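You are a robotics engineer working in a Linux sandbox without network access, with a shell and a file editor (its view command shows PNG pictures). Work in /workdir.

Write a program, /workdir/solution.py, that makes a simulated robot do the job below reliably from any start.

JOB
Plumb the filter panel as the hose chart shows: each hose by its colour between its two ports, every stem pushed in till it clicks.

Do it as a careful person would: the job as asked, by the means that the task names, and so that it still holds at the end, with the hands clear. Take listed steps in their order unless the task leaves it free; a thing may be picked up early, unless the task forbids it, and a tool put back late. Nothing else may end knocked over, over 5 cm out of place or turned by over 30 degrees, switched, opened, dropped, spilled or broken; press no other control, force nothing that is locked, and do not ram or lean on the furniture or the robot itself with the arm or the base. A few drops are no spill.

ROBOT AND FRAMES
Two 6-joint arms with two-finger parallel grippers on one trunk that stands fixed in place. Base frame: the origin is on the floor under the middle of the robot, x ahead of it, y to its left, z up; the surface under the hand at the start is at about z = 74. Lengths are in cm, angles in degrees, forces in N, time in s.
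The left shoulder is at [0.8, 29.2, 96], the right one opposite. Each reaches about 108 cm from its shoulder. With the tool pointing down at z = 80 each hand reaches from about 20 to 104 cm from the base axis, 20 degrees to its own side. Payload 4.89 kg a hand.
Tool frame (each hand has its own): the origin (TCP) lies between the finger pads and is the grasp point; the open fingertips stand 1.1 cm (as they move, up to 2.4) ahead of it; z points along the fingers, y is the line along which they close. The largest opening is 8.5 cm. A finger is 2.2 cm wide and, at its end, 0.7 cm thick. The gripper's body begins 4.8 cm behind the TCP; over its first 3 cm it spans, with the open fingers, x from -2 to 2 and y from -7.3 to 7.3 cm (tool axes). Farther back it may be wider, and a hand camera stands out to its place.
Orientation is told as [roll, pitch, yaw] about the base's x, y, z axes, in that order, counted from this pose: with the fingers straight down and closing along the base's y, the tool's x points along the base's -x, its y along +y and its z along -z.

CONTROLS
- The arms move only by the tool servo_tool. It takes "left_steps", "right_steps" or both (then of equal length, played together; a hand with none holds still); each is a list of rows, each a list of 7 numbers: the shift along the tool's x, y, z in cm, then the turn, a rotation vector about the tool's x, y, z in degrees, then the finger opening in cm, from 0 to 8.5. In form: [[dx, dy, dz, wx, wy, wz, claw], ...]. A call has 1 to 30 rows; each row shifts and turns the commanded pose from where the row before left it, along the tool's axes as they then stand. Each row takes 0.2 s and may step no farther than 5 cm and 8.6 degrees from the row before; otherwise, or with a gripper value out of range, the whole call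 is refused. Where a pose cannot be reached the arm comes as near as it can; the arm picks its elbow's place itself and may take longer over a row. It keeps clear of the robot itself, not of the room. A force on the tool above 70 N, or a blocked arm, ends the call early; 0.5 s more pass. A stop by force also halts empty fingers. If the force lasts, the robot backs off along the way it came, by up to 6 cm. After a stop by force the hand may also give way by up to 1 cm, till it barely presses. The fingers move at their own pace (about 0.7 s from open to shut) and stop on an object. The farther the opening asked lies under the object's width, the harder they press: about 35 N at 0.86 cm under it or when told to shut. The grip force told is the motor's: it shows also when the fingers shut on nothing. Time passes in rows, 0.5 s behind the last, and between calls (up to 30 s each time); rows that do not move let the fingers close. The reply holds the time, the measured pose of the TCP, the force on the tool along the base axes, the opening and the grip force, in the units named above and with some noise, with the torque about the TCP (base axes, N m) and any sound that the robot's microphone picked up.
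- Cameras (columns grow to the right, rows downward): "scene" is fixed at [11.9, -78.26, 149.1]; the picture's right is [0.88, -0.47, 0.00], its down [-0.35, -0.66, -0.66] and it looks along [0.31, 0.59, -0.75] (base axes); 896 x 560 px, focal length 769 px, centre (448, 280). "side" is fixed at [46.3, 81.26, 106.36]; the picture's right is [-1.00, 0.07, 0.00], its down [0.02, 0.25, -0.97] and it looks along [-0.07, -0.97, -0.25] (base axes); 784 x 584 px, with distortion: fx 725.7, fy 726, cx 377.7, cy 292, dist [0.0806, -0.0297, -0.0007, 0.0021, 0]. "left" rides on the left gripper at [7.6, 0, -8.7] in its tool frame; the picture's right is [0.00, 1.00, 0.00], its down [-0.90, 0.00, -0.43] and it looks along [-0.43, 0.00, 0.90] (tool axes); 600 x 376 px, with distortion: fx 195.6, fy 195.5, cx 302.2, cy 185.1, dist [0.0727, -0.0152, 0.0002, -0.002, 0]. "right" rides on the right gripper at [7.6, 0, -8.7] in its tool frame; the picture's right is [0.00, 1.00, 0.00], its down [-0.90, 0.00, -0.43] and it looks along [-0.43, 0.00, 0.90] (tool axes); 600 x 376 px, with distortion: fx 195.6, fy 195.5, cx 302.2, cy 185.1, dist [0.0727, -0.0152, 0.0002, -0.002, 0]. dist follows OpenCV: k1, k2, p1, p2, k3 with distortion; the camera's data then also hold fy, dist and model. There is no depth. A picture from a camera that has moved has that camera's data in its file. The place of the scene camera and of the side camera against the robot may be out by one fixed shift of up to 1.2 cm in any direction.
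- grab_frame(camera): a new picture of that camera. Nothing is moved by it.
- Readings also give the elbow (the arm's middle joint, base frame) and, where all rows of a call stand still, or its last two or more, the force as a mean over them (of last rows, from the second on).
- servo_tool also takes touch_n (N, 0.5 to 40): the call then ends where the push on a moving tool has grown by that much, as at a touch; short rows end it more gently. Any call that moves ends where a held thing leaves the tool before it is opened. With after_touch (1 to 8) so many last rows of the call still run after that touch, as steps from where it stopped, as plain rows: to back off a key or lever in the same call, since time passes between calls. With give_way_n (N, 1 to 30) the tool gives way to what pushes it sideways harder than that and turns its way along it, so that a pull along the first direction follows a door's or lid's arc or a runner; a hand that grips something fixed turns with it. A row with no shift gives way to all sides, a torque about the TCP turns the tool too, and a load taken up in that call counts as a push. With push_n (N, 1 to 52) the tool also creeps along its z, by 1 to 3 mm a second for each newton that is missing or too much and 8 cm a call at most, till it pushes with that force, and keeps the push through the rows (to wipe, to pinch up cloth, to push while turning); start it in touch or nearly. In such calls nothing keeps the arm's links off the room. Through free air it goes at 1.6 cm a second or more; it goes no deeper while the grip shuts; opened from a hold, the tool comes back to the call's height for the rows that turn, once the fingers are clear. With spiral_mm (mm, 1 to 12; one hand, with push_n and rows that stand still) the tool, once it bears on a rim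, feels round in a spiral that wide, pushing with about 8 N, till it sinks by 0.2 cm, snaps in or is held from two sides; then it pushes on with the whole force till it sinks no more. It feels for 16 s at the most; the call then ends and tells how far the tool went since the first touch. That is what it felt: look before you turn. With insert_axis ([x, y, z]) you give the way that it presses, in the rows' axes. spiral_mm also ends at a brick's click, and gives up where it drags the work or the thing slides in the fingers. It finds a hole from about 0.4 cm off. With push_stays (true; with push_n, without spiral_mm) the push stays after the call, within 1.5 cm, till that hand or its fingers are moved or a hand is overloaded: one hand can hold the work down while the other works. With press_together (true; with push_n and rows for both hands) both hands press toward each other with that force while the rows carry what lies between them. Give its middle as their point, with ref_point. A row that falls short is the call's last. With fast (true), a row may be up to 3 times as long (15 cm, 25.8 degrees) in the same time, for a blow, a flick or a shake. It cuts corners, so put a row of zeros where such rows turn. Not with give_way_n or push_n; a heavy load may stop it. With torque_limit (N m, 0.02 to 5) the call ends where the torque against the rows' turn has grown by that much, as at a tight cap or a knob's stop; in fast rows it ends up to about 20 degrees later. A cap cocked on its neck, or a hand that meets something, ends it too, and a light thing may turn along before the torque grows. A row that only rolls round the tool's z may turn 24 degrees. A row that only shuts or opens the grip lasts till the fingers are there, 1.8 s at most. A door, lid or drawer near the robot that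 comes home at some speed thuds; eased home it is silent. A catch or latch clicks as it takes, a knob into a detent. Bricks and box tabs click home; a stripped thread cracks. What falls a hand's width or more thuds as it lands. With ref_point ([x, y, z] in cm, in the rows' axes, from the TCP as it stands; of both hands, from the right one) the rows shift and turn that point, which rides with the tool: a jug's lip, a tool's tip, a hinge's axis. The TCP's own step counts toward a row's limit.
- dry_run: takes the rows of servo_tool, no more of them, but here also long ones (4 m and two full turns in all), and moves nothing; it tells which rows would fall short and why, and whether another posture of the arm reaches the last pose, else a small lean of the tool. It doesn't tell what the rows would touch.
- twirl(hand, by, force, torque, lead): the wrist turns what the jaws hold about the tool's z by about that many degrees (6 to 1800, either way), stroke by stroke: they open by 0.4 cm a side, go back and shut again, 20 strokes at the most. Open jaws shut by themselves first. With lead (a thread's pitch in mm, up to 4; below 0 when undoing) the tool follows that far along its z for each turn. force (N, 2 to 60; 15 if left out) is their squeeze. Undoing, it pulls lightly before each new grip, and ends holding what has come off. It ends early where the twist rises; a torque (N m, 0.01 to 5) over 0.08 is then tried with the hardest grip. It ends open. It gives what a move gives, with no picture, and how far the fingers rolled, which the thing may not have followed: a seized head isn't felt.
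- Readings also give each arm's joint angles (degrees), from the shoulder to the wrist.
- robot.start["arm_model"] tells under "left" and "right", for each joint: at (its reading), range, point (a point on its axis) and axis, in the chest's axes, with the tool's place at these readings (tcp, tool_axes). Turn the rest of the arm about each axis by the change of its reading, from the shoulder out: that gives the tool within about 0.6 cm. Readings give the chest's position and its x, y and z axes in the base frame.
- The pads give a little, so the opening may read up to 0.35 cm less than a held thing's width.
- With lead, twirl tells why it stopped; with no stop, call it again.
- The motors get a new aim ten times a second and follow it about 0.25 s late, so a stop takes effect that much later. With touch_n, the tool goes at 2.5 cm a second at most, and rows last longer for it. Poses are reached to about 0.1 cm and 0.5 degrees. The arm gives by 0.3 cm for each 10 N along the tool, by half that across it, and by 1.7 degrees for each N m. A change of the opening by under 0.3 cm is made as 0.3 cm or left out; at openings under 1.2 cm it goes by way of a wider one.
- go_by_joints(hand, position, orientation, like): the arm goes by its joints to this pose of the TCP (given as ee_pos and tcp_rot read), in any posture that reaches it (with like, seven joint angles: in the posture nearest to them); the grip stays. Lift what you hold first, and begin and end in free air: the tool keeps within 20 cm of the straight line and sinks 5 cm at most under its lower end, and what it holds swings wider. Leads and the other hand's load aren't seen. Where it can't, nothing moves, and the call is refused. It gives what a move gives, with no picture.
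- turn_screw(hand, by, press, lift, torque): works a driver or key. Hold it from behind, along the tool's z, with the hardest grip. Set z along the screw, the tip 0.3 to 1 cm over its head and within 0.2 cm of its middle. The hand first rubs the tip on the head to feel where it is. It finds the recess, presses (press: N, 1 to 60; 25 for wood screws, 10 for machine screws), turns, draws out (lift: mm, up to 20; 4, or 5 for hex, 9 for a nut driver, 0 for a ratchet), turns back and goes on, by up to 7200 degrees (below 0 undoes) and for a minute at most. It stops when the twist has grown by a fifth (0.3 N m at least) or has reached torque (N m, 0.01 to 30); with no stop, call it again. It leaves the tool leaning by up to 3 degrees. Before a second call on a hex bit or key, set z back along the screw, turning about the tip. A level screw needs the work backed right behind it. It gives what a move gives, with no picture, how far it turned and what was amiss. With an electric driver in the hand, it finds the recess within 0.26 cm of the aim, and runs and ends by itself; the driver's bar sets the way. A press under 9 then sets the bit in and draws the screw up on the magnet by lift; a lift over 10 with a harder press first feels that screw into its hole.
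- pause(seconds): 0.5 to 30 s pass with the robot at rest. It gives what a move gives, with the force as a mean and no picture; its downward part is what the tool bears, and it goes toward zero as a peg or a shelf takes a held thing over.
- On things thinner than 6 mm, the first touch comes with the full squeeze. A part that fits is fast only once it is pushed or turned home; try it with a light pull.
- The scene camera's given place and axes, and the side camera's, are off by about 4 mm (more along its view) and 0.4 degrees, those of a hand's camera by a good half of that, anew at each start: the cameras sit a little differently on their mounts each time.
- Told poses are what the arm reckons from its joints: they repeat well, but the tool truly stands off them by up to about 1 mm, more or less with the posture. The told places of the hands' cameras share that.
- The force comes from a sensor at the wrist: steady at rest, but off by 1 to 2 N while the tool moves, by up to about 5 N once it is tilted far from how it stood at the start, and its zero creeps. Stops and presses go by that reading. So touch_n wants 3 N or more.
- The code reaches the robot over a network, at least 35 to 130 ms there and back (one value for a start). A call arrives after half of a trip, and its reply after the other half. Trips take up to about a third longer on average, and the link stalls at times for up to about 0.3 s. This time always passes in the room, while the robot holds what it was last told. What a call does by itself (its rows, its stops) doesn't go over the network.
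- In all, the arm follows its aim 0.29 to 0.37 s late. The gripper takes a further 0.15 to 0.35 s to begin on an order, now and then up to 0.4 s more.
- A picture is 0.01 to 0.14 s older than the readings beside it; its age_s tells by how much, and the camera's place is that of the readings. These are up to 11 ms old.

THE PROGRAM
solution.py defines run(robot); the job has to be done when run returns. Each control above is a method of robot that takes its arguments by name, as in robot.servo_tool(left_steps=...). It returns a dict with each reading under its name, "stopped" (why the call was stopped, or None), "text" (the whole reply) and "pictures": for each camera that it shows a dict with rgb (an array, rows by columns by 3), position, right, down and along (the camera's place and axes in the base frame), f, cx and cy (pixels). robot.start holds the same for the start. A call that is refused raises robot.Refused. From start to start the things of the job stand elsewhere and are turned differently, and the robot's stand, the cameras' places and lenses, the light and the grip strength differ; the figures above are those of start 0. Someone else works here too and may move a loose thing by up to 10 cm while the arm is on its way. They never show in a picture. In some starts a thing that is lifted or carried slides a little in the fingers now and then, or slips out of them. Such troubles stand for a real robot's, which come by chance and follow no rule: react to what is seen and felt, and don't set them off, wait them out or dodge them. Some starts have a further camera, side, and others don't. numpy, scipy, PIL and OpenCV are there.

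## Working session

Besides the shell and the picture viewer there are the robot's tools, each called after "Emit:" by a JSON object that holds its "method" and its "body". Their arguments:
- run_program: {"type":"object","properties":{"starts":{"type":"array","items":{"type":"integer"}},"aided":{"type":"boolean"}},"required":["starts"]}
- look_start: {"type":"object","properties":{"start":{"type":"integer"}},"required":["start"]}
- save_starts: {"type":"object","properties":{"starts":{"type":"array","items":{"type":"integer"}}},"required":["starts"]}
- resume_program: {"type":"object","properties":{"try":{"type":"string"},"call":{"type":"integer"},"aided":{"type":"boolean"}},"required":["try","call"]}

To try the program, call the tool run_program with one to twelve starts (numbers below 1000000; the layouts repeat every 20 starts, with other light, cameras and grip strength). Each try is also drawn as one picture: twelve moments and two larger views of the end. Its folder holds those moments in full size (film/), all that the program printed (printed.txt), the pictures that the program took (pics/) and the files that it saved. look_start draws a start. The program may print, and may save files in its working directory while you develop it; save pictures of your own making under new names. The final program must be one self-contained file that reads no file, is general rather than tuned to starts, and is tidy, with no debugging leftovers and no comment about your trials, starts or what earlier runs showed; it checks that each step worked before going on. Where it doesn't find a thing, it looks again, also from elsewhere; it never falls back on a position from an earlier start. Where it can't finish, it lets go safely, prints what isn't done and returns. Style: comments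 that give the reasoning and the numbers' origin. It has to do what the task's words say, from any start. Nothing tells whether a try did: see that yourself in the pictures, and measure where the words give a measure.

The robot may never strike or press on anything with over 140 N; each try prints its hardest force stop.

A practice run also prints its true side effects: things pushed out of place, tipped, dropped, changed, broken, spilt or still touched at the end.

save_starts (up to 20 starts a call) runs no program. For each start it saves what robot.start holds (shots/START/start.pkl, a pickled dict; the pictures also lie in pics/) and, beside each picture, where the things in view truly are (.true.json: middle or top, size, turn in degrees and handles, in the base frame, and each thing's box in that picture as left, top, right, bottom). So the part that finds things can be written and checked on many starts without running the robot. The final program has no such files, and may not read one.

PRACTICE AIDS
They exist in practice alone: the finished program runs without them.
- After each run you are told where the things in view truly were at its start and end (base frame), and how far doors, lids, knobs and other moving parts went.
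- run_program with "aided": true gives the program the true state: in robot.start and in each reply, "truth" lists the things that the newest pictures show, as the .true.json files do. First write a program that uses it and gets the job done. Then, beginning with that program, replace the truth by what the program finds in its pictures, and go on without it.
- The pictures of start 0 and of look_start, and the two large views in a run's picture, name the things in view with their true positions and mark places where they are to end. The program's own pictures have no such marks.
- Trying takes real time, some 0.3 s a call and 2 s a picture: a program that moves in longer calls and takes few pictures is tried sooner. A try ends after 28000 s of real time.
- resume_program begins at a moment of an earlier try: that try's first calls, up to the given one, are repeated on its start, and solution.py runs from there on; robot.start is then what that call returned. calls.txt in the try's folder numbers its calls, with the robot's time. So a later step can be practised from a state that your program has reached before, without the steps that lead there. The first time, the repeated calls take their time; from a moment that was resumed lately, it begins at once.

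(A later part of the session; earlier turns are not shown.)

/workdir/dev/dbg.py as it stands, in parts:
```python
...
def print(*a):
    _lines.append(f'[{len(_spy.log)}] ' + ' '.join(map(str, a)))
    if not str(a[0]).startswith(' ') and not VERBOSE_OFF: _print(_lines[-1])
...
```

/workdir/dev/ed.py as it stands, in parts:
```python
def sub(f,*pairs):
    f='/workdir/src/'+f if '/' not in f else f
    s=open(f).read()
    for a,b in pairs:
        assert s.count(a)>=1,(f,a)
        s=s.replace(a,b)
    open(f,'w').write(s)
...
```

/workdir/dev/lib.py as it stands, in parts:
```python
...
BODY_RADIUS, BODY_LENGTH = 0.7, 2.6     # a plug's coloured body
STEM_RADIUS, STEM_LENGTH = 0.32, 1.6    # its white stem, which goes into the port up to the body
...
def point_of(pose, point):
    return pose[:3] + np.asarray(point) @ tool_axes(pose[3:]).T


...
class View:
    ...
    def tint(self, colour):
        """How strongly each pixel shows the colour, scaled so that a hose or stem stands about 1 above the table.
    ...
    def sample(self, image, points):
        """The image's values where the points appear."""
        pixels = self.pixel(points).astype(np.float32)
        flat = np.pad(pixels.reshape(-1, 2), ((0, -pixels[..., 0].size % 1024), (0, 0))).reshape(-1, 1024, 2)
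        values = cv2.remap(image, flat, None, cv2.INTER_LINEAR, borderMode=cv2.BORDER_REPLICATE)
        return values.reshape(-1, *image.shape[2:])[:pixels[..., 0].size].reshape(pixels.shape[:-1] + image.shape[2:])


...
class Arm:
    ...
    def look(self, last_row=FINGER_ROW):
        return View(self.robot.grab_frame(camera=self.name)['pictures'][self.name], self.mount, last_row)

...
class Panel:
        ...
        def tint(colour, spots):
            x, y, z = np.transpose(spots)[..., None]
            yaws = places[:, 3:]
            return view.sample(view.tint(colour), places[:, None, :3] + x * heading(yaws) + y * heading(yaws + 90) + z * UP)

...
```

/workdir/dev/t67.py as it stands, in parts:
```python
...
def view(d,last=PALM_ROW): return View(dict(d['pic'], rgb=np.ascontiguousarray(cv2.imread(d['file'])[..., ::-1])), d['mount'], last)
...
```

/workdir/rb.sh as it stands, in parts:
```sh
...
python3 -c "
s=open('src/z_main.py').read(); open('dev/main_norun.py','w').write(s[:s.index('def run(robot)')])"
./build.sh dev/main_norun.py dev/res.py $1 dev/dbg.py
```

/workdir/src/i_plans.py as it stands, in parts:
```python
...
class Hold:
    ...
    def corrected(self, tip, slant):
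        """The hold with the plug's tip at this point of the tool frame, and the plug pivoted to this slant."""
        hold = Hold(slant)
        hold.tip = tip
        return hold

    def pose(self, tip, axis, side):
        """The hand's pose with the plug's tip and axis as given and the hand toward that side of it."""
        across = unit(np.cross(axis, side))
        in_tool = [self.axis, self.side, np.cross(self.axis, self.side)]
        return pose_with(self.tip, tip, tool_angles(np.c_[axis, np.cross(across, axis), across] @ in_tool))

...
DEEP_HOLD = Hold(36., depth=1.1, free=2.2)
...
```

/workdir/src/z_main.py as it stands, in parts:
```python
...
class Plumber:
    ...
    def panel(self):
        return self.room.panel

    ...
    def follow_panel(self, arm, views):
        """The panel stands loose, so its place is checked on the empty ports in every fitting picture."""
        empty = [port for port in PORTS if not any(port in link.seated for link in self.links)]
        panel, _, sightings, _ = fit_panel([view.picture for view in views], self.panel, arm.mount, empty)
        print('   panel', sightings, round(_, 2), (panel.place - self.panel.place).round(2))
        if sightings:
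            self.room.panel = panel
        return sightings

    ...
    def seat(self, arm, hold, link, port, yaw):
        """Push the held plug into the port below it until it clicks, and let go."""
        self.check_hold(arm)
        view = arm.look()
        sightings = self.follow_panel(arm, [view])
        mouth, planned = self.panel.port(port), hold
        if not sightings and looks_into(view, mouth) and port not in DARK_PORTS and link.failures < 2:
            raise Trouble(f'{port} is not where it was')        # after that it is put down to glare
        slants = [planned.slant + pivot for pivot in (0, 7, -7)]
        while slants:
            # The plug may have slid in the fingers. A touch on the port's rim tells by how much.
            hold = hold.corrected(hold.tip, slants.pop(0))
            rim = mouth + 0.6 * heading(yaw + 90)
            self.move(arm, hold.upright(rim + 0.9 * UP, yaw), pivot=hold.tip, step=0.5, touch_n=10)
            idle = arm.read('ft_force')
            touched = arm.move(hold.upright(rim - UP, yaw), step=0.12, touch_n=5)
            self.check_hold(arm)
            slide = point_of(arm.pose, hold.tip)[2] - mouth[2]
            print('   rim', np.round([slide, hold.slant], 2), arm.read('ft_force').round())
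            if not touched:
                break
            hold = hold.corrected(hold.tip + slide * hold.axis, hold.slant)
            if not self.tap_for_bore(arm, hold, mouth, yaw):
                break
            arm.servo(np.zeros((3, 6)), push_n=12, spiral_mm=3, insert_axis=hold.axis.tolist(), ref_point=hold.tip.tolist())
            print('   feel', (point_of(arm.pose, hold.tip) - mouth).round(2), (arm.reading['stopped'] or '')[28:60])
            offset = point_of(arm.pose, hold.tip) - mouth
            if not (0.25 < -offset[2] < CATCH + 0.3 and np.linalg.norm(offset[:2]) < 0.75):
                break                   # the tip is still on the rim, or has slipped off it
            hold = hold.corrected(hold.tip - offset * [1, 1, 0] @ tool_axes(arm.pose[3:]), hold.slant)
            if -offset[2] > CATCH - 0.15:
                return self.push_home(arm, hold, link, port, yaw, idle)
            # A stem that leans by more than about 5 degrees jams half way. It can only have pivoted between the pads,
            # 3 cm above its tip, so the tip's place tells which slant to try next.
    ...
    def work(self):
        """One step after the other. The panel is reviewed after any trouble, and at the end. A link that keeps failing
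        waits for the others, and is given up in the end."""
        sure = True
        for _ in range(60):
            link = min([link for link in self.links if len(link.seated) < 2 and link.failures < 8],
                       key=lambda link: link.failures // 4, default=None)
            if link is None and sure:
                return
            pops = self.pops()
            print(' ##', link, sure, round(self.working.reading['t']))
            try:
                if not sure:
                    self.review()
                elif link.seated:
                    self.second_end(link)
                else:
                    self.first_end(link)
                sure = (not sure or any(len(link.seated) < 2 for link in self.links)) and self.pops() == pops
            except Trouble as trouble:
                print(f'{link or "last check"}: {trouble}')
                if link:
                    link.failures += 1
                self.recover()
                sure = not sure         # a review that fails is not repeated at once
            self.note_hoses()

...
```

View /workdir/v/a.png

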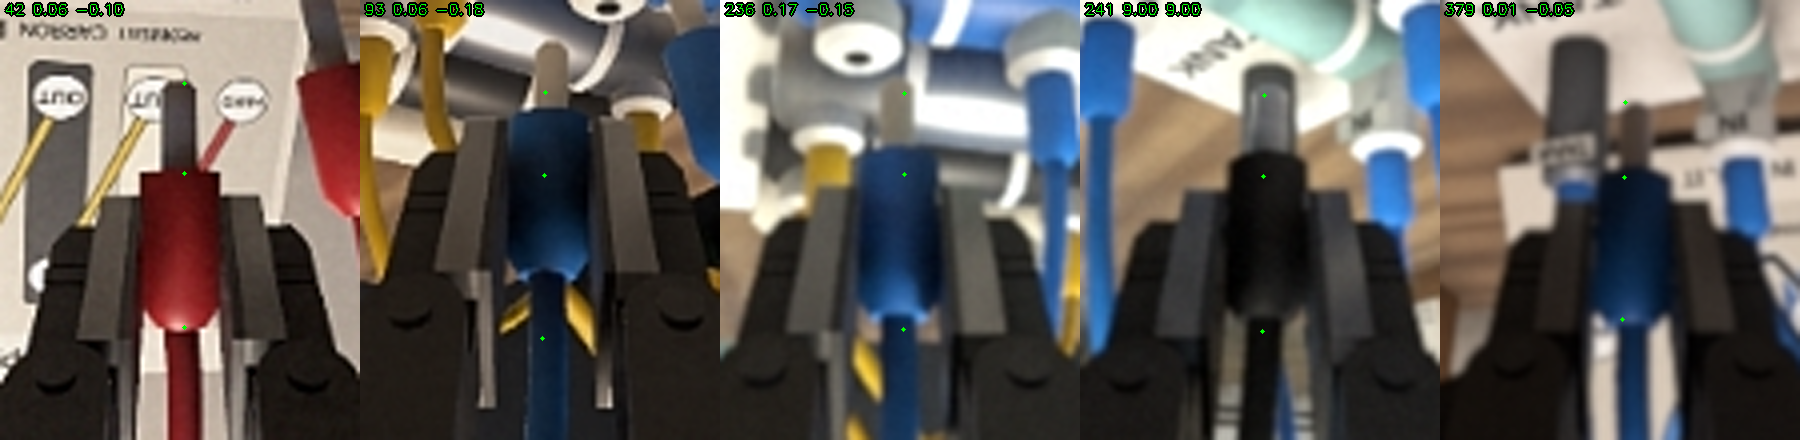

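```bash
cd /workdir && cat src/d_panel.py && grep -n "panel\|found" runs/048_start47/lines.txt | sed -n 12,30p; grep -h "   panel" runs/05[0-3]*/lines.txt | awk '{print $3}' | sort | uniq -c
```

```text
# --------------------------------------------------------------------------------------------------------- the panel
class Panel:
    """The panel's place (x, y, z of its frame's origin, and yaw)."""

    def __init__(self, place):
        self.place = np.array(place, float)
        self.origin, self.yaw, self.axes = self.place[:3], self.place[3], about_z(self.place[3])
        self.table = self.origin[2] - PORT_HEIGHT

    def to_base(self, points):
        return np.asarray(points, float) @ self.axes.T + self.origin

    def to_panel(self, points):
        return (np.asarray(points, float) - self.origin) @ self.axes

    def port(self, name):
        return self.to_base([*PORTS[name], 0])

    def abreast(self, points):
        """Whether any of the points lies on, before or behind the plate, rather than beside it."""
        return np.abs(self.to_panel(points)[:, 1]).min() < PLATE[1]


def bore_contrast(grey, step):
    """How much darker (log ratio) each spot of a top view is than the darkest part of a ring round it.

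    An empty port is a dark bore of 0.33 cm radius in a flat top of 0.7 cm radius."""
    level = cv2.GaussianBlur(np.log(grey + 12), (0, 0), 0.12 / step)
    ring = [cv2.warpAffine(level, np.float32([[1, 0, x], [0, 1, y]]), level.shape[::-1], borderMode=cv2.BORDER_REPLICATE)
            for x, y, _ in heading(np.arange(0., 360, 45)) * 0.68 / step]
    return np.min(ring, 0) - level


def search_panel(view, height):
    """The place where the panel fits a picture from above best, and how well (about 1 in plain view).

    Its landmarks stay in sight when hoses are on it: the edge of the white plate, and the black and the blue cartridge."""
    half_depth, half_width, thickness = PLATE
    edge = np.array([(x, side * half_width, 0, side) for x in np.linspace(-9, 9, 8) for side in (-1, 1)]
                    + [(side * half_depth, y, side, 0) for y in (-20, -16, -9, 0, 9, 16, 20) for side in (-1, 1)])
    tops = {y: [(x, y, z + radius) for x in (-4, -1.2, 1.2, 4)] for y, z, radius in CARTRIDGES}

    def fit(places, gap):
        def tint(colour, spots):
            x, y, z = np.transpose(spots)[..., None]
            yaws = places[:, 3:]
            return view.sample(view.tint(colour), places[:, None, :3] + x * heading(yaws) + y * heading(yaws + 90) + z * UP)

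        level = np.full(len(edge), thickness - PORT_HEIGHT)
        inside, outside = (tint('white', np.c_[edge[:, :2] + k * edge[:, 2:], level]) for k in (-gap, gap))
        marks = [np.minimum(inside - outside, 1).mean(1),
                 np.minimum(tint('black', tops[6]) - tint('black', tops[12]), 1).mean(1),
                 np.minimum(tint('blue', tops[-6]) - tint('blue', tops[6]), 1).mean(1)]
        return 0.7 * marks[0] + 0.3 * np.min(marks, 0)

    def refined(guess):
        return guess + climb(lambda offsets, number: fit(guess + offsets, max(1 - number / 10, 0.25)), [0.7, 0.7, 0, 2], 12)

    middles = level_grid([58, 0, height], (36, 30), 1.2).reshape(-1, 3)
    guesses = [np.c_[middles, np.full(len(middles), yaw)] for yaw in np.arange(-40., 41, 4)]
    guesses = np.array([places[fit(places, 1.2).argmax()] for places in guesses])
    places = np.array([refined(guess) for guess in guesses[np.argsort(-fit(guesses, 1.2))[:6]]])
    scores = fit(places, 0.5)
    return Panel(places[scores.argmax()]), scores.max()


def looks_into(view, mouth):
    """Whether a port is in the picture, and seen steeply enough (37 degrees) for its bore to show."""
    return view.shows(mouth) and unit(view.centre - mouth)[2] > 0.6


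def find_bore(view, expected, reach):
    """The pixel of a port's bore within reach of the expected point, or None."""
    if not looks_into(view, expected):
        return None
    step = 0.05
    grid = level_grid(expected, (reach + 1, reach + 1), step)
    grey = view.sample(view.rgb[..., 0].astype(np.float32), grid)       # all port tops, the red one too, are light in red
    contrast = bore_contrast(grey, step) * (np.linalg.norm(grid - expected, axis=-1) < reach)
    darkest = np.unravel_index(contrast.argmax(), contrast.shape)
    if contrast[darkest] < 0.15:
        return None
    middle = grid[darkest]
    for _ in range(3):
        radius = np.linalg.norm(grid - middle, axis=-1)
        rim = np.percentile(grey[(radius > 0.5) & (radius < 0.7)], 20)
        weight = np.clip(0.7 * rim + 0.3 * grey[darkest] - grey, 0, None) * (radius < 0.55)
        if not weight.any():
            return None
        middle = np.tensordot(weight, grid, 2) / weight.sum()
    return view.pixel(middle)


def fit_panel(pictures, panel, mount, names, free_mount=False):
    """Fit the panel's place, and if asked the camera's mount, to the bores of the named ports in one hand's pictures.

    Returns panel, mount, the number of sightings that agree and their rms error in pixels."""
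    grid = np.array([(*PORTS[name], 0) for name in names]).reshape(-1, 3)
    # Spreads: the told mounting errors; the panel may slide and turn, but it stands on the table.
    spread = np.r_[np.repeat([0.25, np.radians(0.25)], 3) * (1 if free_mount else 1e-3),
                   1, 1, 0.03 if free_mount else 1e-3, 1]
    x = expected = np.r_[mount, panel.place]
    for reach in (1.0, 0.6, 0.4):
        # Further out from a dark port, the edge of its post could pass for the bore.
        ports = list(zip(Panel(x[6:]).to_base(grid), [min(reach, 0.5) if name in DARK_PORTS else reach for name in names]))
        seen = [[(i, pixel) for i, port in enumerate(ports) if (pixel := find_bore(View(p, x[:6]), *port)) is not None]
                for p in pictures]
        seen = [(p, [i for i, _ in s], np.array([pixel for _, pixel in s])) for p, s in zip(pictures, seen) if s]
        if not seen:
            return panel, mount, 0, np.inf

        def errors(x):
            ports = Panel(x[6:]).to_base(grid)
            return np.concatenate([View(p, x[:6]).pixel(ports[indices]) - pixels for p, indices, pixels in seen])

        x = least_squares(lambda x: np.r_[errors(x).ravel() / 0.4, (x - expected) / spread], x,
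                          loss='soft_l1', x_scale=spread).x
    error = np.linalg.norm(errors(x), axis=1)
    good = error < 1.5
    return Panel(x[6:]), x[:6], int(good.sum()), float(np.sqrt(np.sum(error[good] ** 2) / max(good.sum(), 1)))

109:[303]    panel 27 0.38 [ 0.01 -0.13  0.   -0.06]
113:[311]    panel 2 0.1 [-0.03 -0.04  0.    0.1 ]
125:[352]    panel 1 0.34 [-1.11 -1.21 -0.    1.09]
130:[368]    found 0.71 [69.41 11.11 81.22 -0.76]
131:[377]    panel 20 0.36 [-0.07  0.12  0.    0.57]
146:[408]    panel 2 0.11 [ 0.01  0.05 -0.   -0.18]
157:[425]    panel 5 0.32 [-0.04 -0.04  0.    0.23]
161:[433]    panel 3 0.05 [ 0.01 -0.    0.   -0.15]
173:[473]    panel 2 0.15 [-0.03  0.01  0.    0.07]
184:[491]    panel 2 0.07 [ 0.06 -0.02  0.   -0.04]
188:[499]    panel 3 0.15 [-0.03 -0.02  0.   -0.02]
205:[573]    panel 1 0.0 [-0.01  0.02  0.   -0.  ]
219:[593]    panel 0 inf [0. 0. 0. 0.]
223:[601]    panel 1 0.0 [ 0.04 -0.    0.    0.  ]
232:[614]    found 0.64 [69.41 11.12 81.22 -0.73]
233:[623]    panel 0 inf [0. 0. 0. 0.]
     41 0
    102 1
      2 10
      2 13
      1 15
      4 17
      1 18
    118 2
      5 20
      4 21
      3 25
      3 26
      2 27
      2 28
      3 29
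    106 3
      1 32
      6 33
      2 36
      1 37
     56 4
      1 40
      1 45
      3 48
     24 5
      9 6
      3 7
      2 8
      3 9
```

```bash
cd /workdir && sed -n 130,340p src/i_plans.py; cat runs/053_start87/lines.txt | sed -n 75,200p | cut -c1-150
```

```text
        """The poses, as far as there is room, that stand the hose on its open end, so that what hangs on it slides off."""
        across, poses = np.cross(UP, self.hose.forward), []
        for angle in (20, 40, 60, 75):
            turn = Rotation.from_rotvec(across * angle, degrees=True).as_matrix()
            poses.append(np.r_[self.hose.mouth + turn @ (self.pose[:3] - self.hose.mouth) + (1 + angle / 30) * UP,
                               tool_angles(turn @ tool_axes(self.pose[3:]))])
        return poses[:np.cumprod(room.clearance(arm, poses, opening=2 * self.radius) > 0.5).sum()]


def grasps_to_shift(hose, table):
    """Ways to lift a hose aside, each with the number of its place along the hose's line. A tube is so thin that the
    fingertips have to touch the table to get round it, and so the hand can lean only where the tube is raised."""
    for number, plug in zip((5, len(hose.line) - 6), hose.plugs):
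        for slant in (33, 55, 75, 90):
            yield number, Grasp(hose, plug, Hold(slant))
    for number in range(12, len(hose.tube) + 4, 3):
        point, axis = hose.line[number], unit((hose.line[number + 1] - hose.line[number - 1]) * [1, 1, 0])
        point = np.r_[point[:2], max(point[2] - 0.25, table + TUBE_RADIUS)]
        for way, slant, lean in product((axis, -axis), (90, 65), (0, 25, -25) if point[2] > table + 1.2 else (0,)):
            yield number, Grasp(hose, Plug(hose.colour, point + way, way), Hold(slant, TUBE_RADIUS + 0.05), lean)


def plan_shift(room, arms, link, hoses):
    """The arm, grasp, opening and upending poses with which to lay a hose aside so that one for the link comes free.

    A hose that lies across the held leg would be caught on the hand; one across the other leg slides off."""
    wanted = [hose for hose in hoses if hose.colour == link.colour]
    near = cKDTree(np.vstack([hose.line for hose in wanted]))
    options = []
    for hose in [hose for hose in hoses if near.query(hose.line)[0].min() < 2]:
        burden = hose.burden(hoses)
        crossed = burden.max() > 0.1
        for number, grasp in grasps_to_shift(hose, room.panel.table):
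            caught = burden[min(number, BEND - 3):max(number, BEND + 3) + 1].max()
            # On a tube the hold is less sure than on a plug, the more so at a slant or above the table.
            askew, height = 90 - grasp.hold.slant + abs(grasp.lean), grasp.plug.middle[2] - room.panel.table
            unsure = 0 if grasp.plug in hose.plugs else 5 + 0.2 * askew + 3 * height
            for arm in arms:
                cost, opening = grasp.cost(room, arm, hoses)
                if cost < np.inf:
                    poses = grasp.upending(room, arm) if crossed else []
                    cost = (0.2 * cost + 20 * caught + 8 * burden.max() - 2 * len(poses) + 8 * crossed
                            + 6 * (hose not in wanted) + unsure + 3 * (len(hose.plugs) < 2) + link.whim(grasp.pose))
                    options.append((cost, arm, grasp, opening, poses))
    if not options:
        raise Trouble('no hose can be got hold of')
    return min(options, key=lambda option: option[0])[1:]


def plan_spreading(room, arms, hose):
    """The arm and pose that put shut fingers on the table between a hose's legs, as near to the plugs as they fit in."""
    gaps = (hose.tube[::-1] - hose.tube)[:HALF_STEPS - 4]
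    number = 1 + np.flatnonzero(np.r_[True, np.linalg.norm(gaps[1:-1, :2], axis=1) < 2.6])[-1]
    spot = np.r_[hose.tube[number, :2] + gaps[number, :2] / 2, room.panel.table]
    poses = [pose_with(PAD_CORNER * UP, spot, [0, 0, wrapped(azimuth(gaps[number]) + turn)]) for turn in (90, -90)]
    options = [(room.crowding(arm, [pose], opening=OPEN)[0], arm, pose) for arm in arms for pose in poses]
    cost, arm, pose = min(options, key=lambda option: option[0])
    return (arm, pose) if cost < np.inf else None


def plan_laying(room, arm, grasp, hoses):
    """Hand poses that lay the held hose beside the panel, best first: clear of the others, and easy to take again."""
    hose, plug, panel = grasp.hose, grasp.plug, room.panel
    others = cKDTree(np.vstack([other.line[:, :2] for other in hoses if other is not hose] + [np.zeros(2)]))
    middle = (hose.mouth + hose.line[BEND]) / 2

    def laid(hold, plug, radius, turn, spot):
        axis, centre = unit(turn @ plug.axis * [1, 1, 0]), turn @ (plug.middle - middle) + spot
        return hold.pose(np.r_[centre[:2], panel.table + radius + 0.1] + axis * PLUG_LENGTH / 2, axis, UP)

    options = []
    for x, y, aside in product(np.arange(-5, 18, 2.), (33, 38, 43), (-70, -35, 0, 35, 70)):
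        spot = panel.to_base([x, y * arm.side, 0])
        turn = about_z(panel.yaw - 90 * arm.side + aside - azimuth(hose.forward))
        line = (hose.line - middle) @ turn.T * [1, 1, 0] + np.r_[spot[:2], panel.table + 3]
        outside = box_distance(panel.to_panel(line)[:, :2] * [1, arm.side], *LAYING_ROOM).max()
        if outside < 0 and room.distance(line).min() > 2.5:
            cost = 3 * max(5 - others.query(line[:, :2])[0].min(), 0) ** 2 + (aside / 35) ** 2
            retake = laid(Hold(), hose.plugs[0], BODY_RADIUS, turn, spot)
            options.append((cost, laid(grasp.hold, plug, grasp.radius, turn, spot), retake))
    if not options:
        return [grasp.pose]
    costs, poses, retakes = map(np.array, zip(*options))
    costs += 0.3 * (room.crowding(arm, poses, opening=OPEN) + np.minimum(room.crowding(arm, retakes, opening=OPEN), 200))
    return [poses[i] for i in np.argsort(costs)[:4] if costs[i] < np.inf] + [grasp.pose]


def way_off(pose, hold):
    """The poses through which the open hand leaves a seated plug: up its tube, then away from it."""
    side = tool_axes(pose[3:]) @ hold.side
    return [shifted(pose, 2 * UP + 0.5 * side), shifted(pose, 4 * UP + 4.5 * side)]


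def seat_costs(room, arm, hold, port, yaws):
    """For each yaw, how crowded the hand is as it seats a plug in the port and leaves it."""
    poses = [hold.upright(room.panel.port(port) - UP * STEM_LENGTH, yaw) for yaw in yaws]
    leaving = [way_off(pose, hold)[1] for pose in poses]
    return [1, 0.3] @ room.crowding(arm, poses + leaving, opening=OPEN).reshape(2, -1)


def before_grasp(grasp, distance):
    """The pose from which the fingers slide along their length round a plug."""
    return shifted(grasp, -distance * tool_axes(grasp[3:])[:, 2])


def brushing(poses, line, opening=OPEN):
    """For each pose, a cost that grows as the open gripper comes within 1 cm of a hose's line, and then pushes it away."""
    spheres = gripper_spheres(opening)
    gaps = cKDTree(line).query([point_of(pose, spheres[:, :3]) for pose in poses])[0] - spheres[:, 3]
    return 15 * np.maximum(1 - gaps.min(1), 0) ** 2


def plan_second_end(room, arm, link, plug, port, line):
    """Cost, grasp and carrying poses that bring a plug, which hangs from this port along this line, to the other port.

    The plug is taken from outside and swung round the seated one, and the hand turns along to spare the hose a twist."""
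    anchor, goal = room.panel.port(port), room.panel.port(link.other(port))
    hold, out, onward, asides = DEEP_HOLD, plug.tip - anchor, goal - anchor, np.arange(-105, 106, 15)
    room = room.including(link, hanging_line(anchor, 0 * UP)[:OWN_LEG])
    grasps = np.array([hold.pose(plug.tip, plug.axis, heading(azimuth(out) + aside)) for aside in asides])
    poses = [before_grasp(grasp, distance) for grasp in grasps for distance in (0, 2, 6)]
    tube = line[np.linalg.norm(line - plug.body, axis=1) > 4]
    grasp_costs = room.crowding(arm, poses, opening=OPEN) + brushing(poses, tube)
    grasp_costs = grasp_costs.reshape(-1, 3) @ [1, 0.5, 0.5] + (asides / 37) ** 2 + link.whim(grasps)
    yaws = np.arange(-180., 180, 15)
    seating = seat_costs(room, arm, hold, link.other(port), yaws)
    share, options = np.linspace(0, 1, 9), []
    reach = np.linspace(np.linalg.norm(out[:2]) + 1, np.linalg.norm(onward), 9) + 2 * np.sin(np.pi * share)
    for swing in (azimuth(onward) - azimuth(out)) % 360 + np.array([0, -360]):
        tips = anchor + reach[:, None] * heading(azimuth(out) + swing * share) + np.outer(2.5 + 1.5 * share, UP)
        for i in np.argsort(grasp_costs)[:5]:
            twists = wrapped(yaws - grasps[i, 5] - 0.65 * swing)
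            costs = grasp_costs[i] + seating + (twists / 30) ** 2 + (swing / 90) ** 2
            for j in [j for j in np.argsort(costs)[:4] if costs[j] < np.inf]:
                turning = grasps[i, 5] + (0.65 * swing + twists[j]) * share
                options.append((costs[j], grasps[i], [hold.upright(tip, yaw) for tip, yaw in zip(tips, turning)]))
    if not options:
        return np.inf, None, None
    poses = np.vstack([[grasp, *carry] for _, grasp, carry in options])
    carrying = room.crowding(arm, poses, hold.load(0)[:4], 2 * BODY_RADIUS).reshape(-1, 10)[:, 1:].mean(1)
    wrist = arm.inverse(poses)[0][:, 5].reshape(-1, 10)
    carrying[np.abs(np.diff(wrist)).max(1) > 180] = np.inf      # it would have to turn through its stop
    plans = [(cost + extra, grasp, carry) for (cost, grasp, carry), extra in zip(options, carrying)]
    return min(plans, key=lambda plan: plan[0])


def plan_rehanging(room, arm, link, plug):
    """Cost and poses to take a hose's free leg by its tube, lift its plug over the posts and let it down as planned."""
    anchor, tube = room.panel.port(link.seated[0]), link.line(room.panel)[::-1]
    lift = UP * np.clip(anchor[2] + 0.8 - plug.tip[2], 1, 5)
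    way = (anchor + 6.5 * link.out - plug.middle) * [1, 1, 0]
    costs, plans = [], []
    for number, slant in product(range(3, 19, 3), (33, 60, 90, 120)):
        axis = unit(tube[number - 2] - tube[number + 2])
        rest = tube[np.linalg.norm(tube - tube[number], axis=1) > 3]
        all_round = Rotation.from_rotvec(np.outer(np.arange(0, 360, 20), axis), degrees=True)
        for side in all_round.apply(unit(np.cross(axis, UP + link.out))):
            grasp = Hold(slant, 1.1).pose(tube[number] + 3 * axis, axis, side)
            carry = [shifted(grasp, by) for by in (lift, lift + way / 2, lift + way, UP + way)]
            plans.append([before_grasp(grasp, 5), grasp, *carry, before_grasp(carry[-1], 5)])
            costs.append(brushing(plans[-1][:2], rest, NARROW).sum() + number / 2)
    crowding = room.including(link, tube[-HALF_STEPS // 2:]).crowding(arm, np.vstack(plans), opening=NARROW)
    costs = costs + crowding.reshape(len(plans), -1).sum(1) + link.whim(np.array(plans)[:, 1])
    return costs.min(), plans[costs.argmin()]


def plan_first_end(room, arms, link, hold):
    """The ways to seat a hose's first plug as (cost, arm, hang, port, yaw), cheapest first. The other plug must hang
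    freely, and one of the arms must be able to take it from there to its port."""
    ways = []
    yaws = room.panel.yaw + np.arange(-150., 151, 15)
    for port in link.ports:
        anchor = room.panel.port(port)
        poses = [hold.upright(anchor + UP * rise, yaw) for yaw in yaws for rise in (-STEM_LENGTH, 3, 8)]
        leaving = {arm: 0.3 * seat_costs(room, arm, hold, port, yaws) for arm in arms}
        for hang in (1, -1):
            load = hold.load(hang)
            costs = {arm: room.crowding(arm, poses, load, OPEN).reshape(-1, 3).sum(1) + leaving[arm] for arm in arms}
            for i in np.flatnonzero(np.min(list(costs.values()), 0) < np.inf):
                line = hanging_line(anchor, heading(yaws[i] + 90 * hang))
                plug = hanging_plug(link.colour, line)
                second = min(plan_second_end(room, arm, link, plug, port, line)[0] for arm in arms)
                ways += [(costs[arm][i] + second, arm, hang, port, yaws[i]) for arm in arms]
    return sorted([way for way in ways if way[0] < np.inf], key=lambda way: way[0])


def plan_views(room, arm, link, port, target, count, distance=22):
    """Poses that show a plug at or beside a port from well different sides, with nothing before it and little right
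    behind it."""
    yaws = np.arange(-180., 180, 15)
    poses = np.array([camera_pose(target, distance + more, pitch, yaw)
                      for yaw in yaws for pitch in (-28, -40, -52) for more in (0, 6)])
    rays = unit(target - np.array([point_of(pose, CAMERA) for pose in poses]))
    without = room.including(link, hanging_line(room.panel.port(port), 0 * UP)[:OWN_LEG])
    before, behind = (without.distance(target + rays[:, None] * steps[:, None]).min(1)
                      for steps in (np.arange(-16., -1), np.arange(1., 4.5, 0.7)))
    wrist_turns = arm.inverse(poses)[0][:, 5] - arm.read('joint angles')[-1]
    costs = (room.crowding(arm, poses) + 10 * np.maximum(1.5 - before, 0) ** 2 + 2 * np.maximum(1 - behind, 0) ** 2
             + np.tile([0, 1], len(poses) // 2) + (wrist_turns / 150) ** 2 + 9 * (room.clearance(arm, poses) < 1.5))
    for _ in range(count):
        best = costs.argmin()
        if costs[best] < np.inf:
            yield poses[best]
        costs += (np.maximum(75 - angle_between(rays, rays[best]), 0) / 20) ** 2
[213]    cands [(0.81, 0.87, [-0.0, -0.0, -0.0]), (0.81, 0.87, [-0.0, -0.0, -0.0]), (-0.04, 0.49, [0.2, -1.8, 2.6]), (0.27, 0.46, [0.1, -2.9, 3.1])]
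[213]  final [61.77 19.86 79.59] [ 0.11 -0.1  -0.99]
[218]    panel 4 0.74 [ 0.13  0.2   0.   -0.15]
[220]    rim [-0.16 36.  ] [-0. -1. -0.]
[221]     tap 0.0 0.0 -0.01
[222]     tap -0.19 0.0 -0.49
[223]    feel [ 0.04 -0.17 -1.03] : it sank and bears again, or is
[224]     lean [ 0.02  0.01 -1.03] [-2. -1. 12.] 1.43
[225]     lean [ 0.01  0.02 -1.13] [-2. -2. 16.] 1.43
[226]     lean [-0.    0.11 -1.64] [-1. -1. 14.] 1.43
[227]    push [-0.01  0.12 -1.64] snap
[229]  ## yellow hose PUMP OUT - MEMBRANE IN True 381
[247]  survey 1 [('yellow', 2, 0.0)]
[247]  first 1 39 left [51.  30.5 74.7] 3.0 MEMBRANE IN 44 -1.0 33.0
[251]    pick [51.09 30.4  74.72] [ 0.03 -1.    0.  ]
[259]    panel 6 0.37 [0.07 0.01 0.   0.04]
[261]    rim [ 0.07 33.  ] [ 1. -1. -0.]
[262]     tap 0.0 0.0 -0.31
[263]    feel [ 0.11  0.05 -1.1 ] : it sank and bears again, or is
[264]     lean [ 0.03  0.01 -1.11] [-3. -1. 10.] 1.43
[265]     lean [ 0.1   0.04 -1.22] [-2.  0. 16.] 1.43
[266]     lean [ 0.14  0.02 -1.67] [-0. -1. 14.] 1.43
[267]    push [ 0.11  0.02 -1.67] snap
[269]  ## yellow hose PUMP OUT - MEMBRANE IN True 438
[278]    cands [(0.22, 0.28, [0.1, -1.1, -0.6]), (0.41, 0.65, [3.0, -1.3, -3.0]), (-0.01, 0.48, [0.5, 2.5, -0.0]), (-0.04, 0.45, [-3.1, 2.0, 2.6])]
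[278]  hanging right 2 0.41 [79.85  1.88 76.87]
[281]    cands [(0.17, 0.13, [-0.7, -0.9, -0.0]), (0.38, 0.62, [3.0, -1.2, -3.0]), (0.13, 0.38, [1.7, 2.7, -1.0]), (0.22, 0.3, [0.3, 2.4, 0.1])]
[281]  hanging right 3 0.38 [79.88  1.9  76.85]
[284]    cands [(0.25, 0.14, [0.6, -0.4, -0.0]), (0.36, 0.58, [2.9, -1.3, -3.0])]
[284]  hanging right 4 0.36 [79.83  1.89 76.86]
[296]  traced 4 [79.8  1.8 77. ] [ 0.15 -0.04 -0.99]
[302]    cands [(0.53, 0.51, [0.0, 0.1, -0.1]), (0.53, 0.51, [0.0, 0.1, -0.1])]
[302]  strayed 10 0.53 [79.84  1.88 76.89]
[302]    panel 26 0.54 [-0.16 -0.12 -0.    0.99]
[302]  second 92 (array([ -8., -33., 107.]), np.float64(0.0))
[305]    cands [(0.53, 0.52, [0.0, 0.0, -0.0]), (0.53, 0.52, [0.0, 0.0, -0.0])]
[305]  final [79.87  1.9  76.84] [ 0.12 -0.   -0.99]
[310]    panel 2 0.05 [ 0.02  0.05 -0.    0.1 ]
[312]    rim [-0.02 36.  ] [-2.  0.  1.]
[313]     tap 0.0 0.0 0.0
[314]     tap -0.19 0.0 0.01
[315]     tap 0.19 0.0 -0.15
[316]    feel [ 0.48 -0.19 -0.97] ): it sank and bears again, or i
[317]     lean [ 0.09 -0.   -1.01] [-2. -2.  9.] 1.41
[318]     lean [ 0.25  0.03 -1.02] [-3. -3. 18.] 1.41
[319]     lean [ 0.28  0.01 -1.03] [-3. -2. 23.] 1.41
[320]     lean [ 0.32 -0.04 -1.07] [-2. -2. 28.] 1.41
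[321]     lean [ 0.27 -0.06 -1.22] [-4. -2. 31.] 1.43
[322]     lean [ 0.29 -0.19 -1.92] [-3. -2. 26.] 1.43
[323]    push [ 0.2  -0.24 -1.99] 
[327] yellow hose PUMP OUT - MEMBRANE IN: the fingers are 0.0 cm apart instead of 0.6
[330]  ## yellow hose PUMP OUT - MEMBRANE IN False 545
[333]    found 0.67 [69.27 11.19 81.22  0.37]
[342]    panel 25 0.52 [ 0.04 -0.05 -0.   -0.26]
[342]    review FEED True -0.18514688996111772
[342]    review SEDIMENT IN True -0.27637077263599963
[342]    review SEDIMENT OUT True -0.280099700691153
[342]    review CARBON IN True -0.07123597108972035
[342]    review CARBON OUT True -0.3901027358306237
[342]    review PUMP IN True -0.012045126414861329
[342]    review PUMP OUT False None
[342]    review MEMBRANE IN True 0.03377209495951661
[342]  ## yellow hose PUMP OUT - MEMBRANE IN True 556
[349]    cands [(0.19, 0.12, [0.1, 0.3, 0.3]), (0.31, 0.52, [0.8, -2.7, -1.4]), (-0.1, 0.37, [-2.3, 3.2, 1.2]), (-0.06, 0.37, [0.1, 2.6, -2.3])]
[349]  hanging right 2 0.31 [77.69  0.41 78.52]
[352]    cands [(0.13, 0.07, [0.1, 0.4, 0.3]), (-0.09, 0.43, [-2.9, 1.5, 2.4]), (0.23, 0.41, [0.9, -2.7, -1.3])]
[352]  hanging right 3 0.23 [77.74  0.4  78.6 ]
[355]    cands [(0.16, 0.05, [0.2, -0.1, -0.2]), (0.22, 0.42, [0.6, -3.0, -1.2]), (0.21, 0.32, [-1.1, -2.3, 0.8])]
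[355]  hanging right 4 0.22 [77.44  0.1  78.71]
[367]  traced 4 [77.5 -0.2 79. ] [ 0.15 -0.22 -0.96]
[373]    cands [(0.43, 0.38, [0.0, 0.1, -0.0]), (0.42, 0.38, [0.0, 0.1, -0.0])]
[373]  strayed 10 0.43 [77.47 -0.07 78.95]
[373]    panel 29 0.54 [-0.06 -0.01 -0.    0.26]
[373]  second 35 (array([-17., -37.,  38.]), np.float64(-14.999999999999982))
[376]    cands [(0.4, 0.35, [-0.0, 0.0, -0.0]), (0.4, 0.35, [-0.0, 0.0, -0.0])]
[376]  final [77.45 -0.02 78.93] [ 0.13 -0.15 -0.98]
[379] yellow hose PUMP OUT - MEMBRANE IN: the fingers are 2.1 cm apart instead of 1.4
[381]  ## yellow hose PUMP OUT - MEMBRANE IN False 616
[384]    found 0.67 [69.21 11.23 81.22  0.52]
[393]    panel 25 0.45 [ 0.02  0.02 -0.   -0.14]
[393]    review FEED True -0.26074113777461605
[393]    review SEDIMENT IN True -0.2983023774929876
[393]    review SEDIMENT OUT True -0.20410746918770428
[393]    review CARBON IN True -0.20074385115783855
[393]    review CARBON OUT True -0.3961099792060452
[393]    review PUMP IN True -0.08514028739325852
[393]    review PUMP OUT False None
[393]    review MEMBRANE IN True -0.052619907327056126
[393]  ## yellow hose PUMP OUT - MEMBRANE IN True 628
[400]    cands [(0.19, 0.04, [-0.2, -0.1, 0.0]), (0.23, 0.46, [0.4, -4.4, -0.1]), (0.26, 0.46, [0.5, -2.6, -1.4]), (-0.2, 0.34, [0.5, -0.2, -3.4])]
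[400]  hanging right 2 0.26 [77.31  0.57 78.43]
[403]    cands [(0.2, 0.06, [-0.2, -0.2, -0.0]), (0.26, 0.39, [0.5, -2.6, -1.4]), (0.1, 0.31, [0.3, -4.5, 0.1])]
[403]  hanging right 3 0.26 [77.38  0.49 78.47]
[406]    cands [(0.19, 0.04, [-0.2, -0.1, 0.0]), (0.28, 0.43, [0.5, -2.9, -1.4]), (0.27, 0.33, [-0.4, -3.0, 1.5])]
[406]  hanging right 4 0.28 [77.31  0.22 78.5 ]
[418]  traced 4 [77.4  0.  78.5] [ 0.13 -0.12 -0.98]
[424]    cands [(0.5, 0.43, [-0.0, 0.1, 0.0]), (0.5, 0.43, [-0.0, 0.1, 0.0])]
[424]  strayed 10 0.5 [77.35  0.11 78.47]
[424]    panel 32 0.55 [-0.01 -0.02 -0.    0.18]
[424]  second 66 (array([-10., -38.,  33.]), np.float64(-14.999999999999982))
[424]  rehang right 5.5 [ 76.4  -2.5  86.5  51.4 -23.1 -39.1] [ 78.4  -2.1  87.5  51.4 -23.1 -39.1]
[433]  ## yellow hose PUMP OUT - MEMBRANE IN True 696
[440]    cands [(0.26, 0.08, [0.3, 0.1, -0.1]), (-0.03, 0.44, [2.5, 2.8, -1.4]), (-0.11, 0.4, [-2.3, 4.5, 0.6]), (-0.14, 0.4, [-4.2, 1.7, 3.0])]
[440]  hanging right 2 0.27 [77.97  0.01 79.08]
[443]    cands [(0.24, 0.09, [0.3, 0.1, -0.0]), (0.24, 0.35, [0.8, -2.8, 0.4]), (-0.18, 0.34, [-2.7, 1.3, 2.3])]
[443]  hanging right 3 0.24 [77.16  3.26 79.83]
[446]    cands [(0.24, 0.08, [0.3, -0.0, -0.1]), (0.27, 0.35, [1.0, -2.6, -1.2])]
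[446]  hanging right 4 0.27 [77.83  0.55 78.72]
[458]  traced 4 [77.5 -0.  78.5] [ 0.1  -0.13 -0.99]
[464]    cands [(0.49, 0.39, [-0.1, 0.0, -0.0]), (0.49, 0.39, [-0.1, 0.0, -0.0])]
[464]  strayed 10 0.49 [77.43  0.02 78.52]
[464]    panel 33 0.49 [-0.01  0.01 -0.   -0.11]
[464]  second 51 (array([-11., -39.,  19.]), np.float64(-14.999999999999982))
[467]    cands [(0.48, 0.38, [0.0, 0.0, -0.0]), (0.48, 0.38, [-0.0, -0.0, -0.0])]
[467]  final [77.43  0.02 78.52] [ 0.1  -0.13 -0.99]
[468] yellow hose PUMP OUT - MEMBRANE IN: the fingers met something on their way
[470]  ## blue hose PURE - METER IN False 747
[473]    found 0.68 [69.21 11.24 81.22  0.35]
[482]    panel 25 0.42 [ 0.03  0.01 -0.   -0.17]
[482]    review FEED True -0.2162456443818428
[482]    review SEDIMENT IN True -0.2888493312246254
[482]    review SEDIMENT OUT True -0.22628169312883983
[482]    review CARBON IN True -0.11076674735677727
[482]    review CARBON OUT True -0.4155791171999681
[482]    review PUMP IN True 0.004315947370699291
[482]    review PUMP OUT False None
```

```bash
cd /workdir && python3 - <<'EOF'
import glob,re,numpy as np
rows=[]
for f in sorted(glob.glob('runs/04[5-9]*/lines.txt')+glob.glob('runs/05*/lines.txt')):
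    for l in open(f):
        m=re.match(r'\[(\d+)\]\s+panel (\d+) (\S+) \[(.*)\]',l)
        if m: rows.append((f[5:16],int(m[1]),int(m[2]),m[3],np.array(m[4].split(),float)))
for k in (1,2,3):
    X=[r for r in rows if r[2]==k]; d=np.array([np.hypot(*r[4][:2]) for r in X]); print(k,len(X),np.percentile(d,[50,90,98,100]).round(2))
for r in rows:
    if np.hypot(*r[4][:2])>0.35: print(r)
EOF
```

```text
1 149 [0.09 0.19 0.33 1.64]
2 158 [0.09 0.21 0.27 0.31]
3 151 [0.09 0.2  0.32 0.42]
('048_start42', 356, 3, '0.11', array([ 0.28,  0.21,  0.  , -1.23]))
('048_start47', 352, 1, '0.34', array([-1.11, -1.21, -0.  ,  1.09]))
('053_start81', 523, 3, '0.15', array([ 0.34,  0.24, -0.  , -1.2 ]))
('053_start95', 327, 5, '0.27', array([-0.36, -0.01, -0.  , -0.08]))
('053_start95', 353, 3, '0.15', array([ 0.19,  0.3 ,  0.  , -0.27]))
```

```bash
cd /workdir && cp -r src v/src_053 && python3 - <<'EOF'
import sys; sys.path.insert(0,'dev')
from ed import sub
sub('src/i_plans.py',('''    def pose(self, tip, axis, side):
        """The hand's pose with''','''    def as_seen(self, view, pose, colour):
        """The hold with the plug moved across its axis to where the near edge of its shoulder is in a view from that pose.

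        The camera looks only 24 degrees off that way, so the shift is good to 0.1 cm at best; three quarters are taken."""
        shifts, turns = np.arange(-1.1, 0.9, 0.03), np.radians([-40, -20, 0, 20, 40])[:, None]
        edge = self.tip - STEM_LENGTH * self.axis + BODY_RADIUS * (np.cos(turns) * self.side + np.sin(turns) * [0, 1, 0])
        edges = edge + shifts[:, None, None] * self.side
        inside, outside = (view.sample(view.tint(colour), point_of(pose, edges + gap * self.axis)) for gap in (-0.1, 0.1))
        return self.corrected(self.tip + 0.75 * shifts[np.argmax((inside - outside).mean(1))] * self.side, self.slant)

    def pose(self, tip, axis, side):
        """The hand's pose with'''))
sub('src/z_main.py',
('''        if sightings:
            self.room.panel = panel
        return sightings''','''        if sightings > 1 or (sightings and np.linalg.norm(panel.origin - self.panel.origin) < 0.5):
            self.room.panel = panel     # a lone dark spot that lies farther off is more likely a shadow
        return sightings'''),
('''        view = arm.look()
        sightings = self.follow_panel(arm, [view])''','''        view, seen_from = arm.look(), arm.pose
        sightings = self.follow_panel(arm, [view])'''),
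('''            hold = hold.corrected(hold.tip + slide * hold.axis, hold.slant)
''','''            hold = hold.corrected(hold.tip + slide * hold.axis, hold.slant)
            if planned is DEEP_HOLD and hold.slant == planned.slant:
                hold = hold.as_seen(view, seen_from, link.colour)       # nothing backed it as the fingers shut
                print('   seen', round((hold.tip - planned.tip) @ hold.side, 2))
'''),
('''        waits for the others, and is given up in the end."""
        sure = True
        for _ in range(60):
            link = min([link for link in self.links if len(link.seated) < 2 and link.failures < 8],
                       key=lambda link: link.failures // 4, default=None)''','''        waits for the others, unless it is half done and they would hem its free end in. It is given up in the end."""
        sure = True
        for _ in range(80):
            link = min([link for link in self.links if len(link.seated) < 2 and link.failures < 12],
                       key=lambda link: 0 if link.seated else link.failures // 4, default=None)'''))
EOF
awk 'length>125{print FILENAME": "FNR}' src/*.py; ./build.sh src/z_main.py dev/dbg.py; cd dev; cat t55.py; python3 t55.py 053_start84; python3 t55.py 053_start90; grep -n -B6 -A4 "no way" ../runs/053_start84/lines.txt ../runs/053_start90/lines.txt | cut -c1-190
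```

```text
src/h_hoses.py: 154
src/z_main.py: 158
src/z_main.py: 202
src/z_main.py: 239
src/z_main.py: 341
1905 solution.py
from logs import *
from sv import room_of, Rob
import sys
for name in sys.argv[1:]:
    r=Run(name)
    for f in r.fails:
        print(name,f['n'],f['arm'],f['start'].round(1),f['goal'].round(1),len(f['load']),r.log[f['n']-1]['call'],r.log[f['n']-1]['chain'][-30:])
053_start84 120 left [62.7 13.9 86.5  0.8 68.3 44. ] [ 52.5   7.4  91.8   0.  -33.   35.9] 26 grab_frame first_end/check_hold/look
053_start90 298 left [ 63.7 -19.5  88.1   0.6 -33.1  58.1] [ 42.  58. 112.   0.   0.   0.] 0 servo_tool irst_end/seat/push_home/let_go
../runs/053_start84/lines.txt-26-[90]     lean [ 0.02  0.   -1.61] [ 1. -2.  9.] 1.44
../runs/053_start84/lines.txt-27-[91]    push [ 0.02  0.   -1.61] snap
../runs/053_start84/lines.txt-28-[93]  ## yellow hose SEDIMENT OUT - CARBON IN True 165
../runs/053_start84/lines.txt-29-[111]  survey 1 [('yellow', 2, 0.0), ('yellow', 2, 0.0), ('yellow', 2, 0.0)]
../runs/053_start84/lines.txt-30-[111]  first 3 35 left [60.8 12.  76.2] 3.0 SEDIMENT OUT 36 1.0 33.0
../runs/053_start84/lines.txt-31-[115]    pick [60.77 12.03 76.27] [-0.71 -0.68  0.19]
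../runs/053_start84/lines.txt:32:[120] yellow hose SEDIMENT OUT - CARBON IN: there is no way to SEDIMENT OUT
../runs/053_start84/lines.txt-33-[124]    lay [ 2.1 42.  -4.7] [  0.  57. 127.]
../runs/053_start84/lines.txt-34-[130]  ## yellow hose SEDIMENT OUT - CARBON IN False 210
../runs/053_start84/lines.txt-35-[133]    found 0.73 [57.68 -4.36 81.23 -8.62]
../runs/053_start84/lines.txt-36-[145]    panel 40 0.47 [ 0.18 -0.09  0.    0.41]
--
../runs/053_start90/lines.txt-97-[292]    feel [ 0.14  0.01 -1.09] : it sank and bears again, or is
../runs/053_start90/lines.txt-98-[293]     lean [-0.    0.   -1.09] [-3. -2. 10.] 1.44
../runs/053_start90/lines.txt-99-[294]     lean [-0.02  0.   -1.16] [-3. -0. 17.] 1.44
../runs/053_start90/lines.txt-100-[295]     lean [ 0.01  0.   -1.65] [-1. -1. 16.] 1.44
../runs/053_start90/lines.txt-101-[296]    push [-0.01 -0.01 -1.66] snap
../runs/053_start90/lines.txt-102-[298]  ## yellow hose PUMP OUT - MEMBRANE IN True 510
../runs/053_start90/lines.txt:103:[298] yellow hose PUMP OUT - MEMBRANE IN: the left arm has no way back
../runs/053_start90/lines.txt-104-[300]  ## yellow hose PUMP OUT - MEMBRANE IN False 513
../runs/053_start90/lines.txt-105-[303]    found 0.69 [59.94 -9.66 81.21 12.83]
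../runs/053_start90/lines.txt-106-[312]    panel 17 0.28 [ 0.04 -0.06  0.   -0.02]
../runs/053_start90/lines.txt-107-[312]    review FEED True -0.10582373297700087
```

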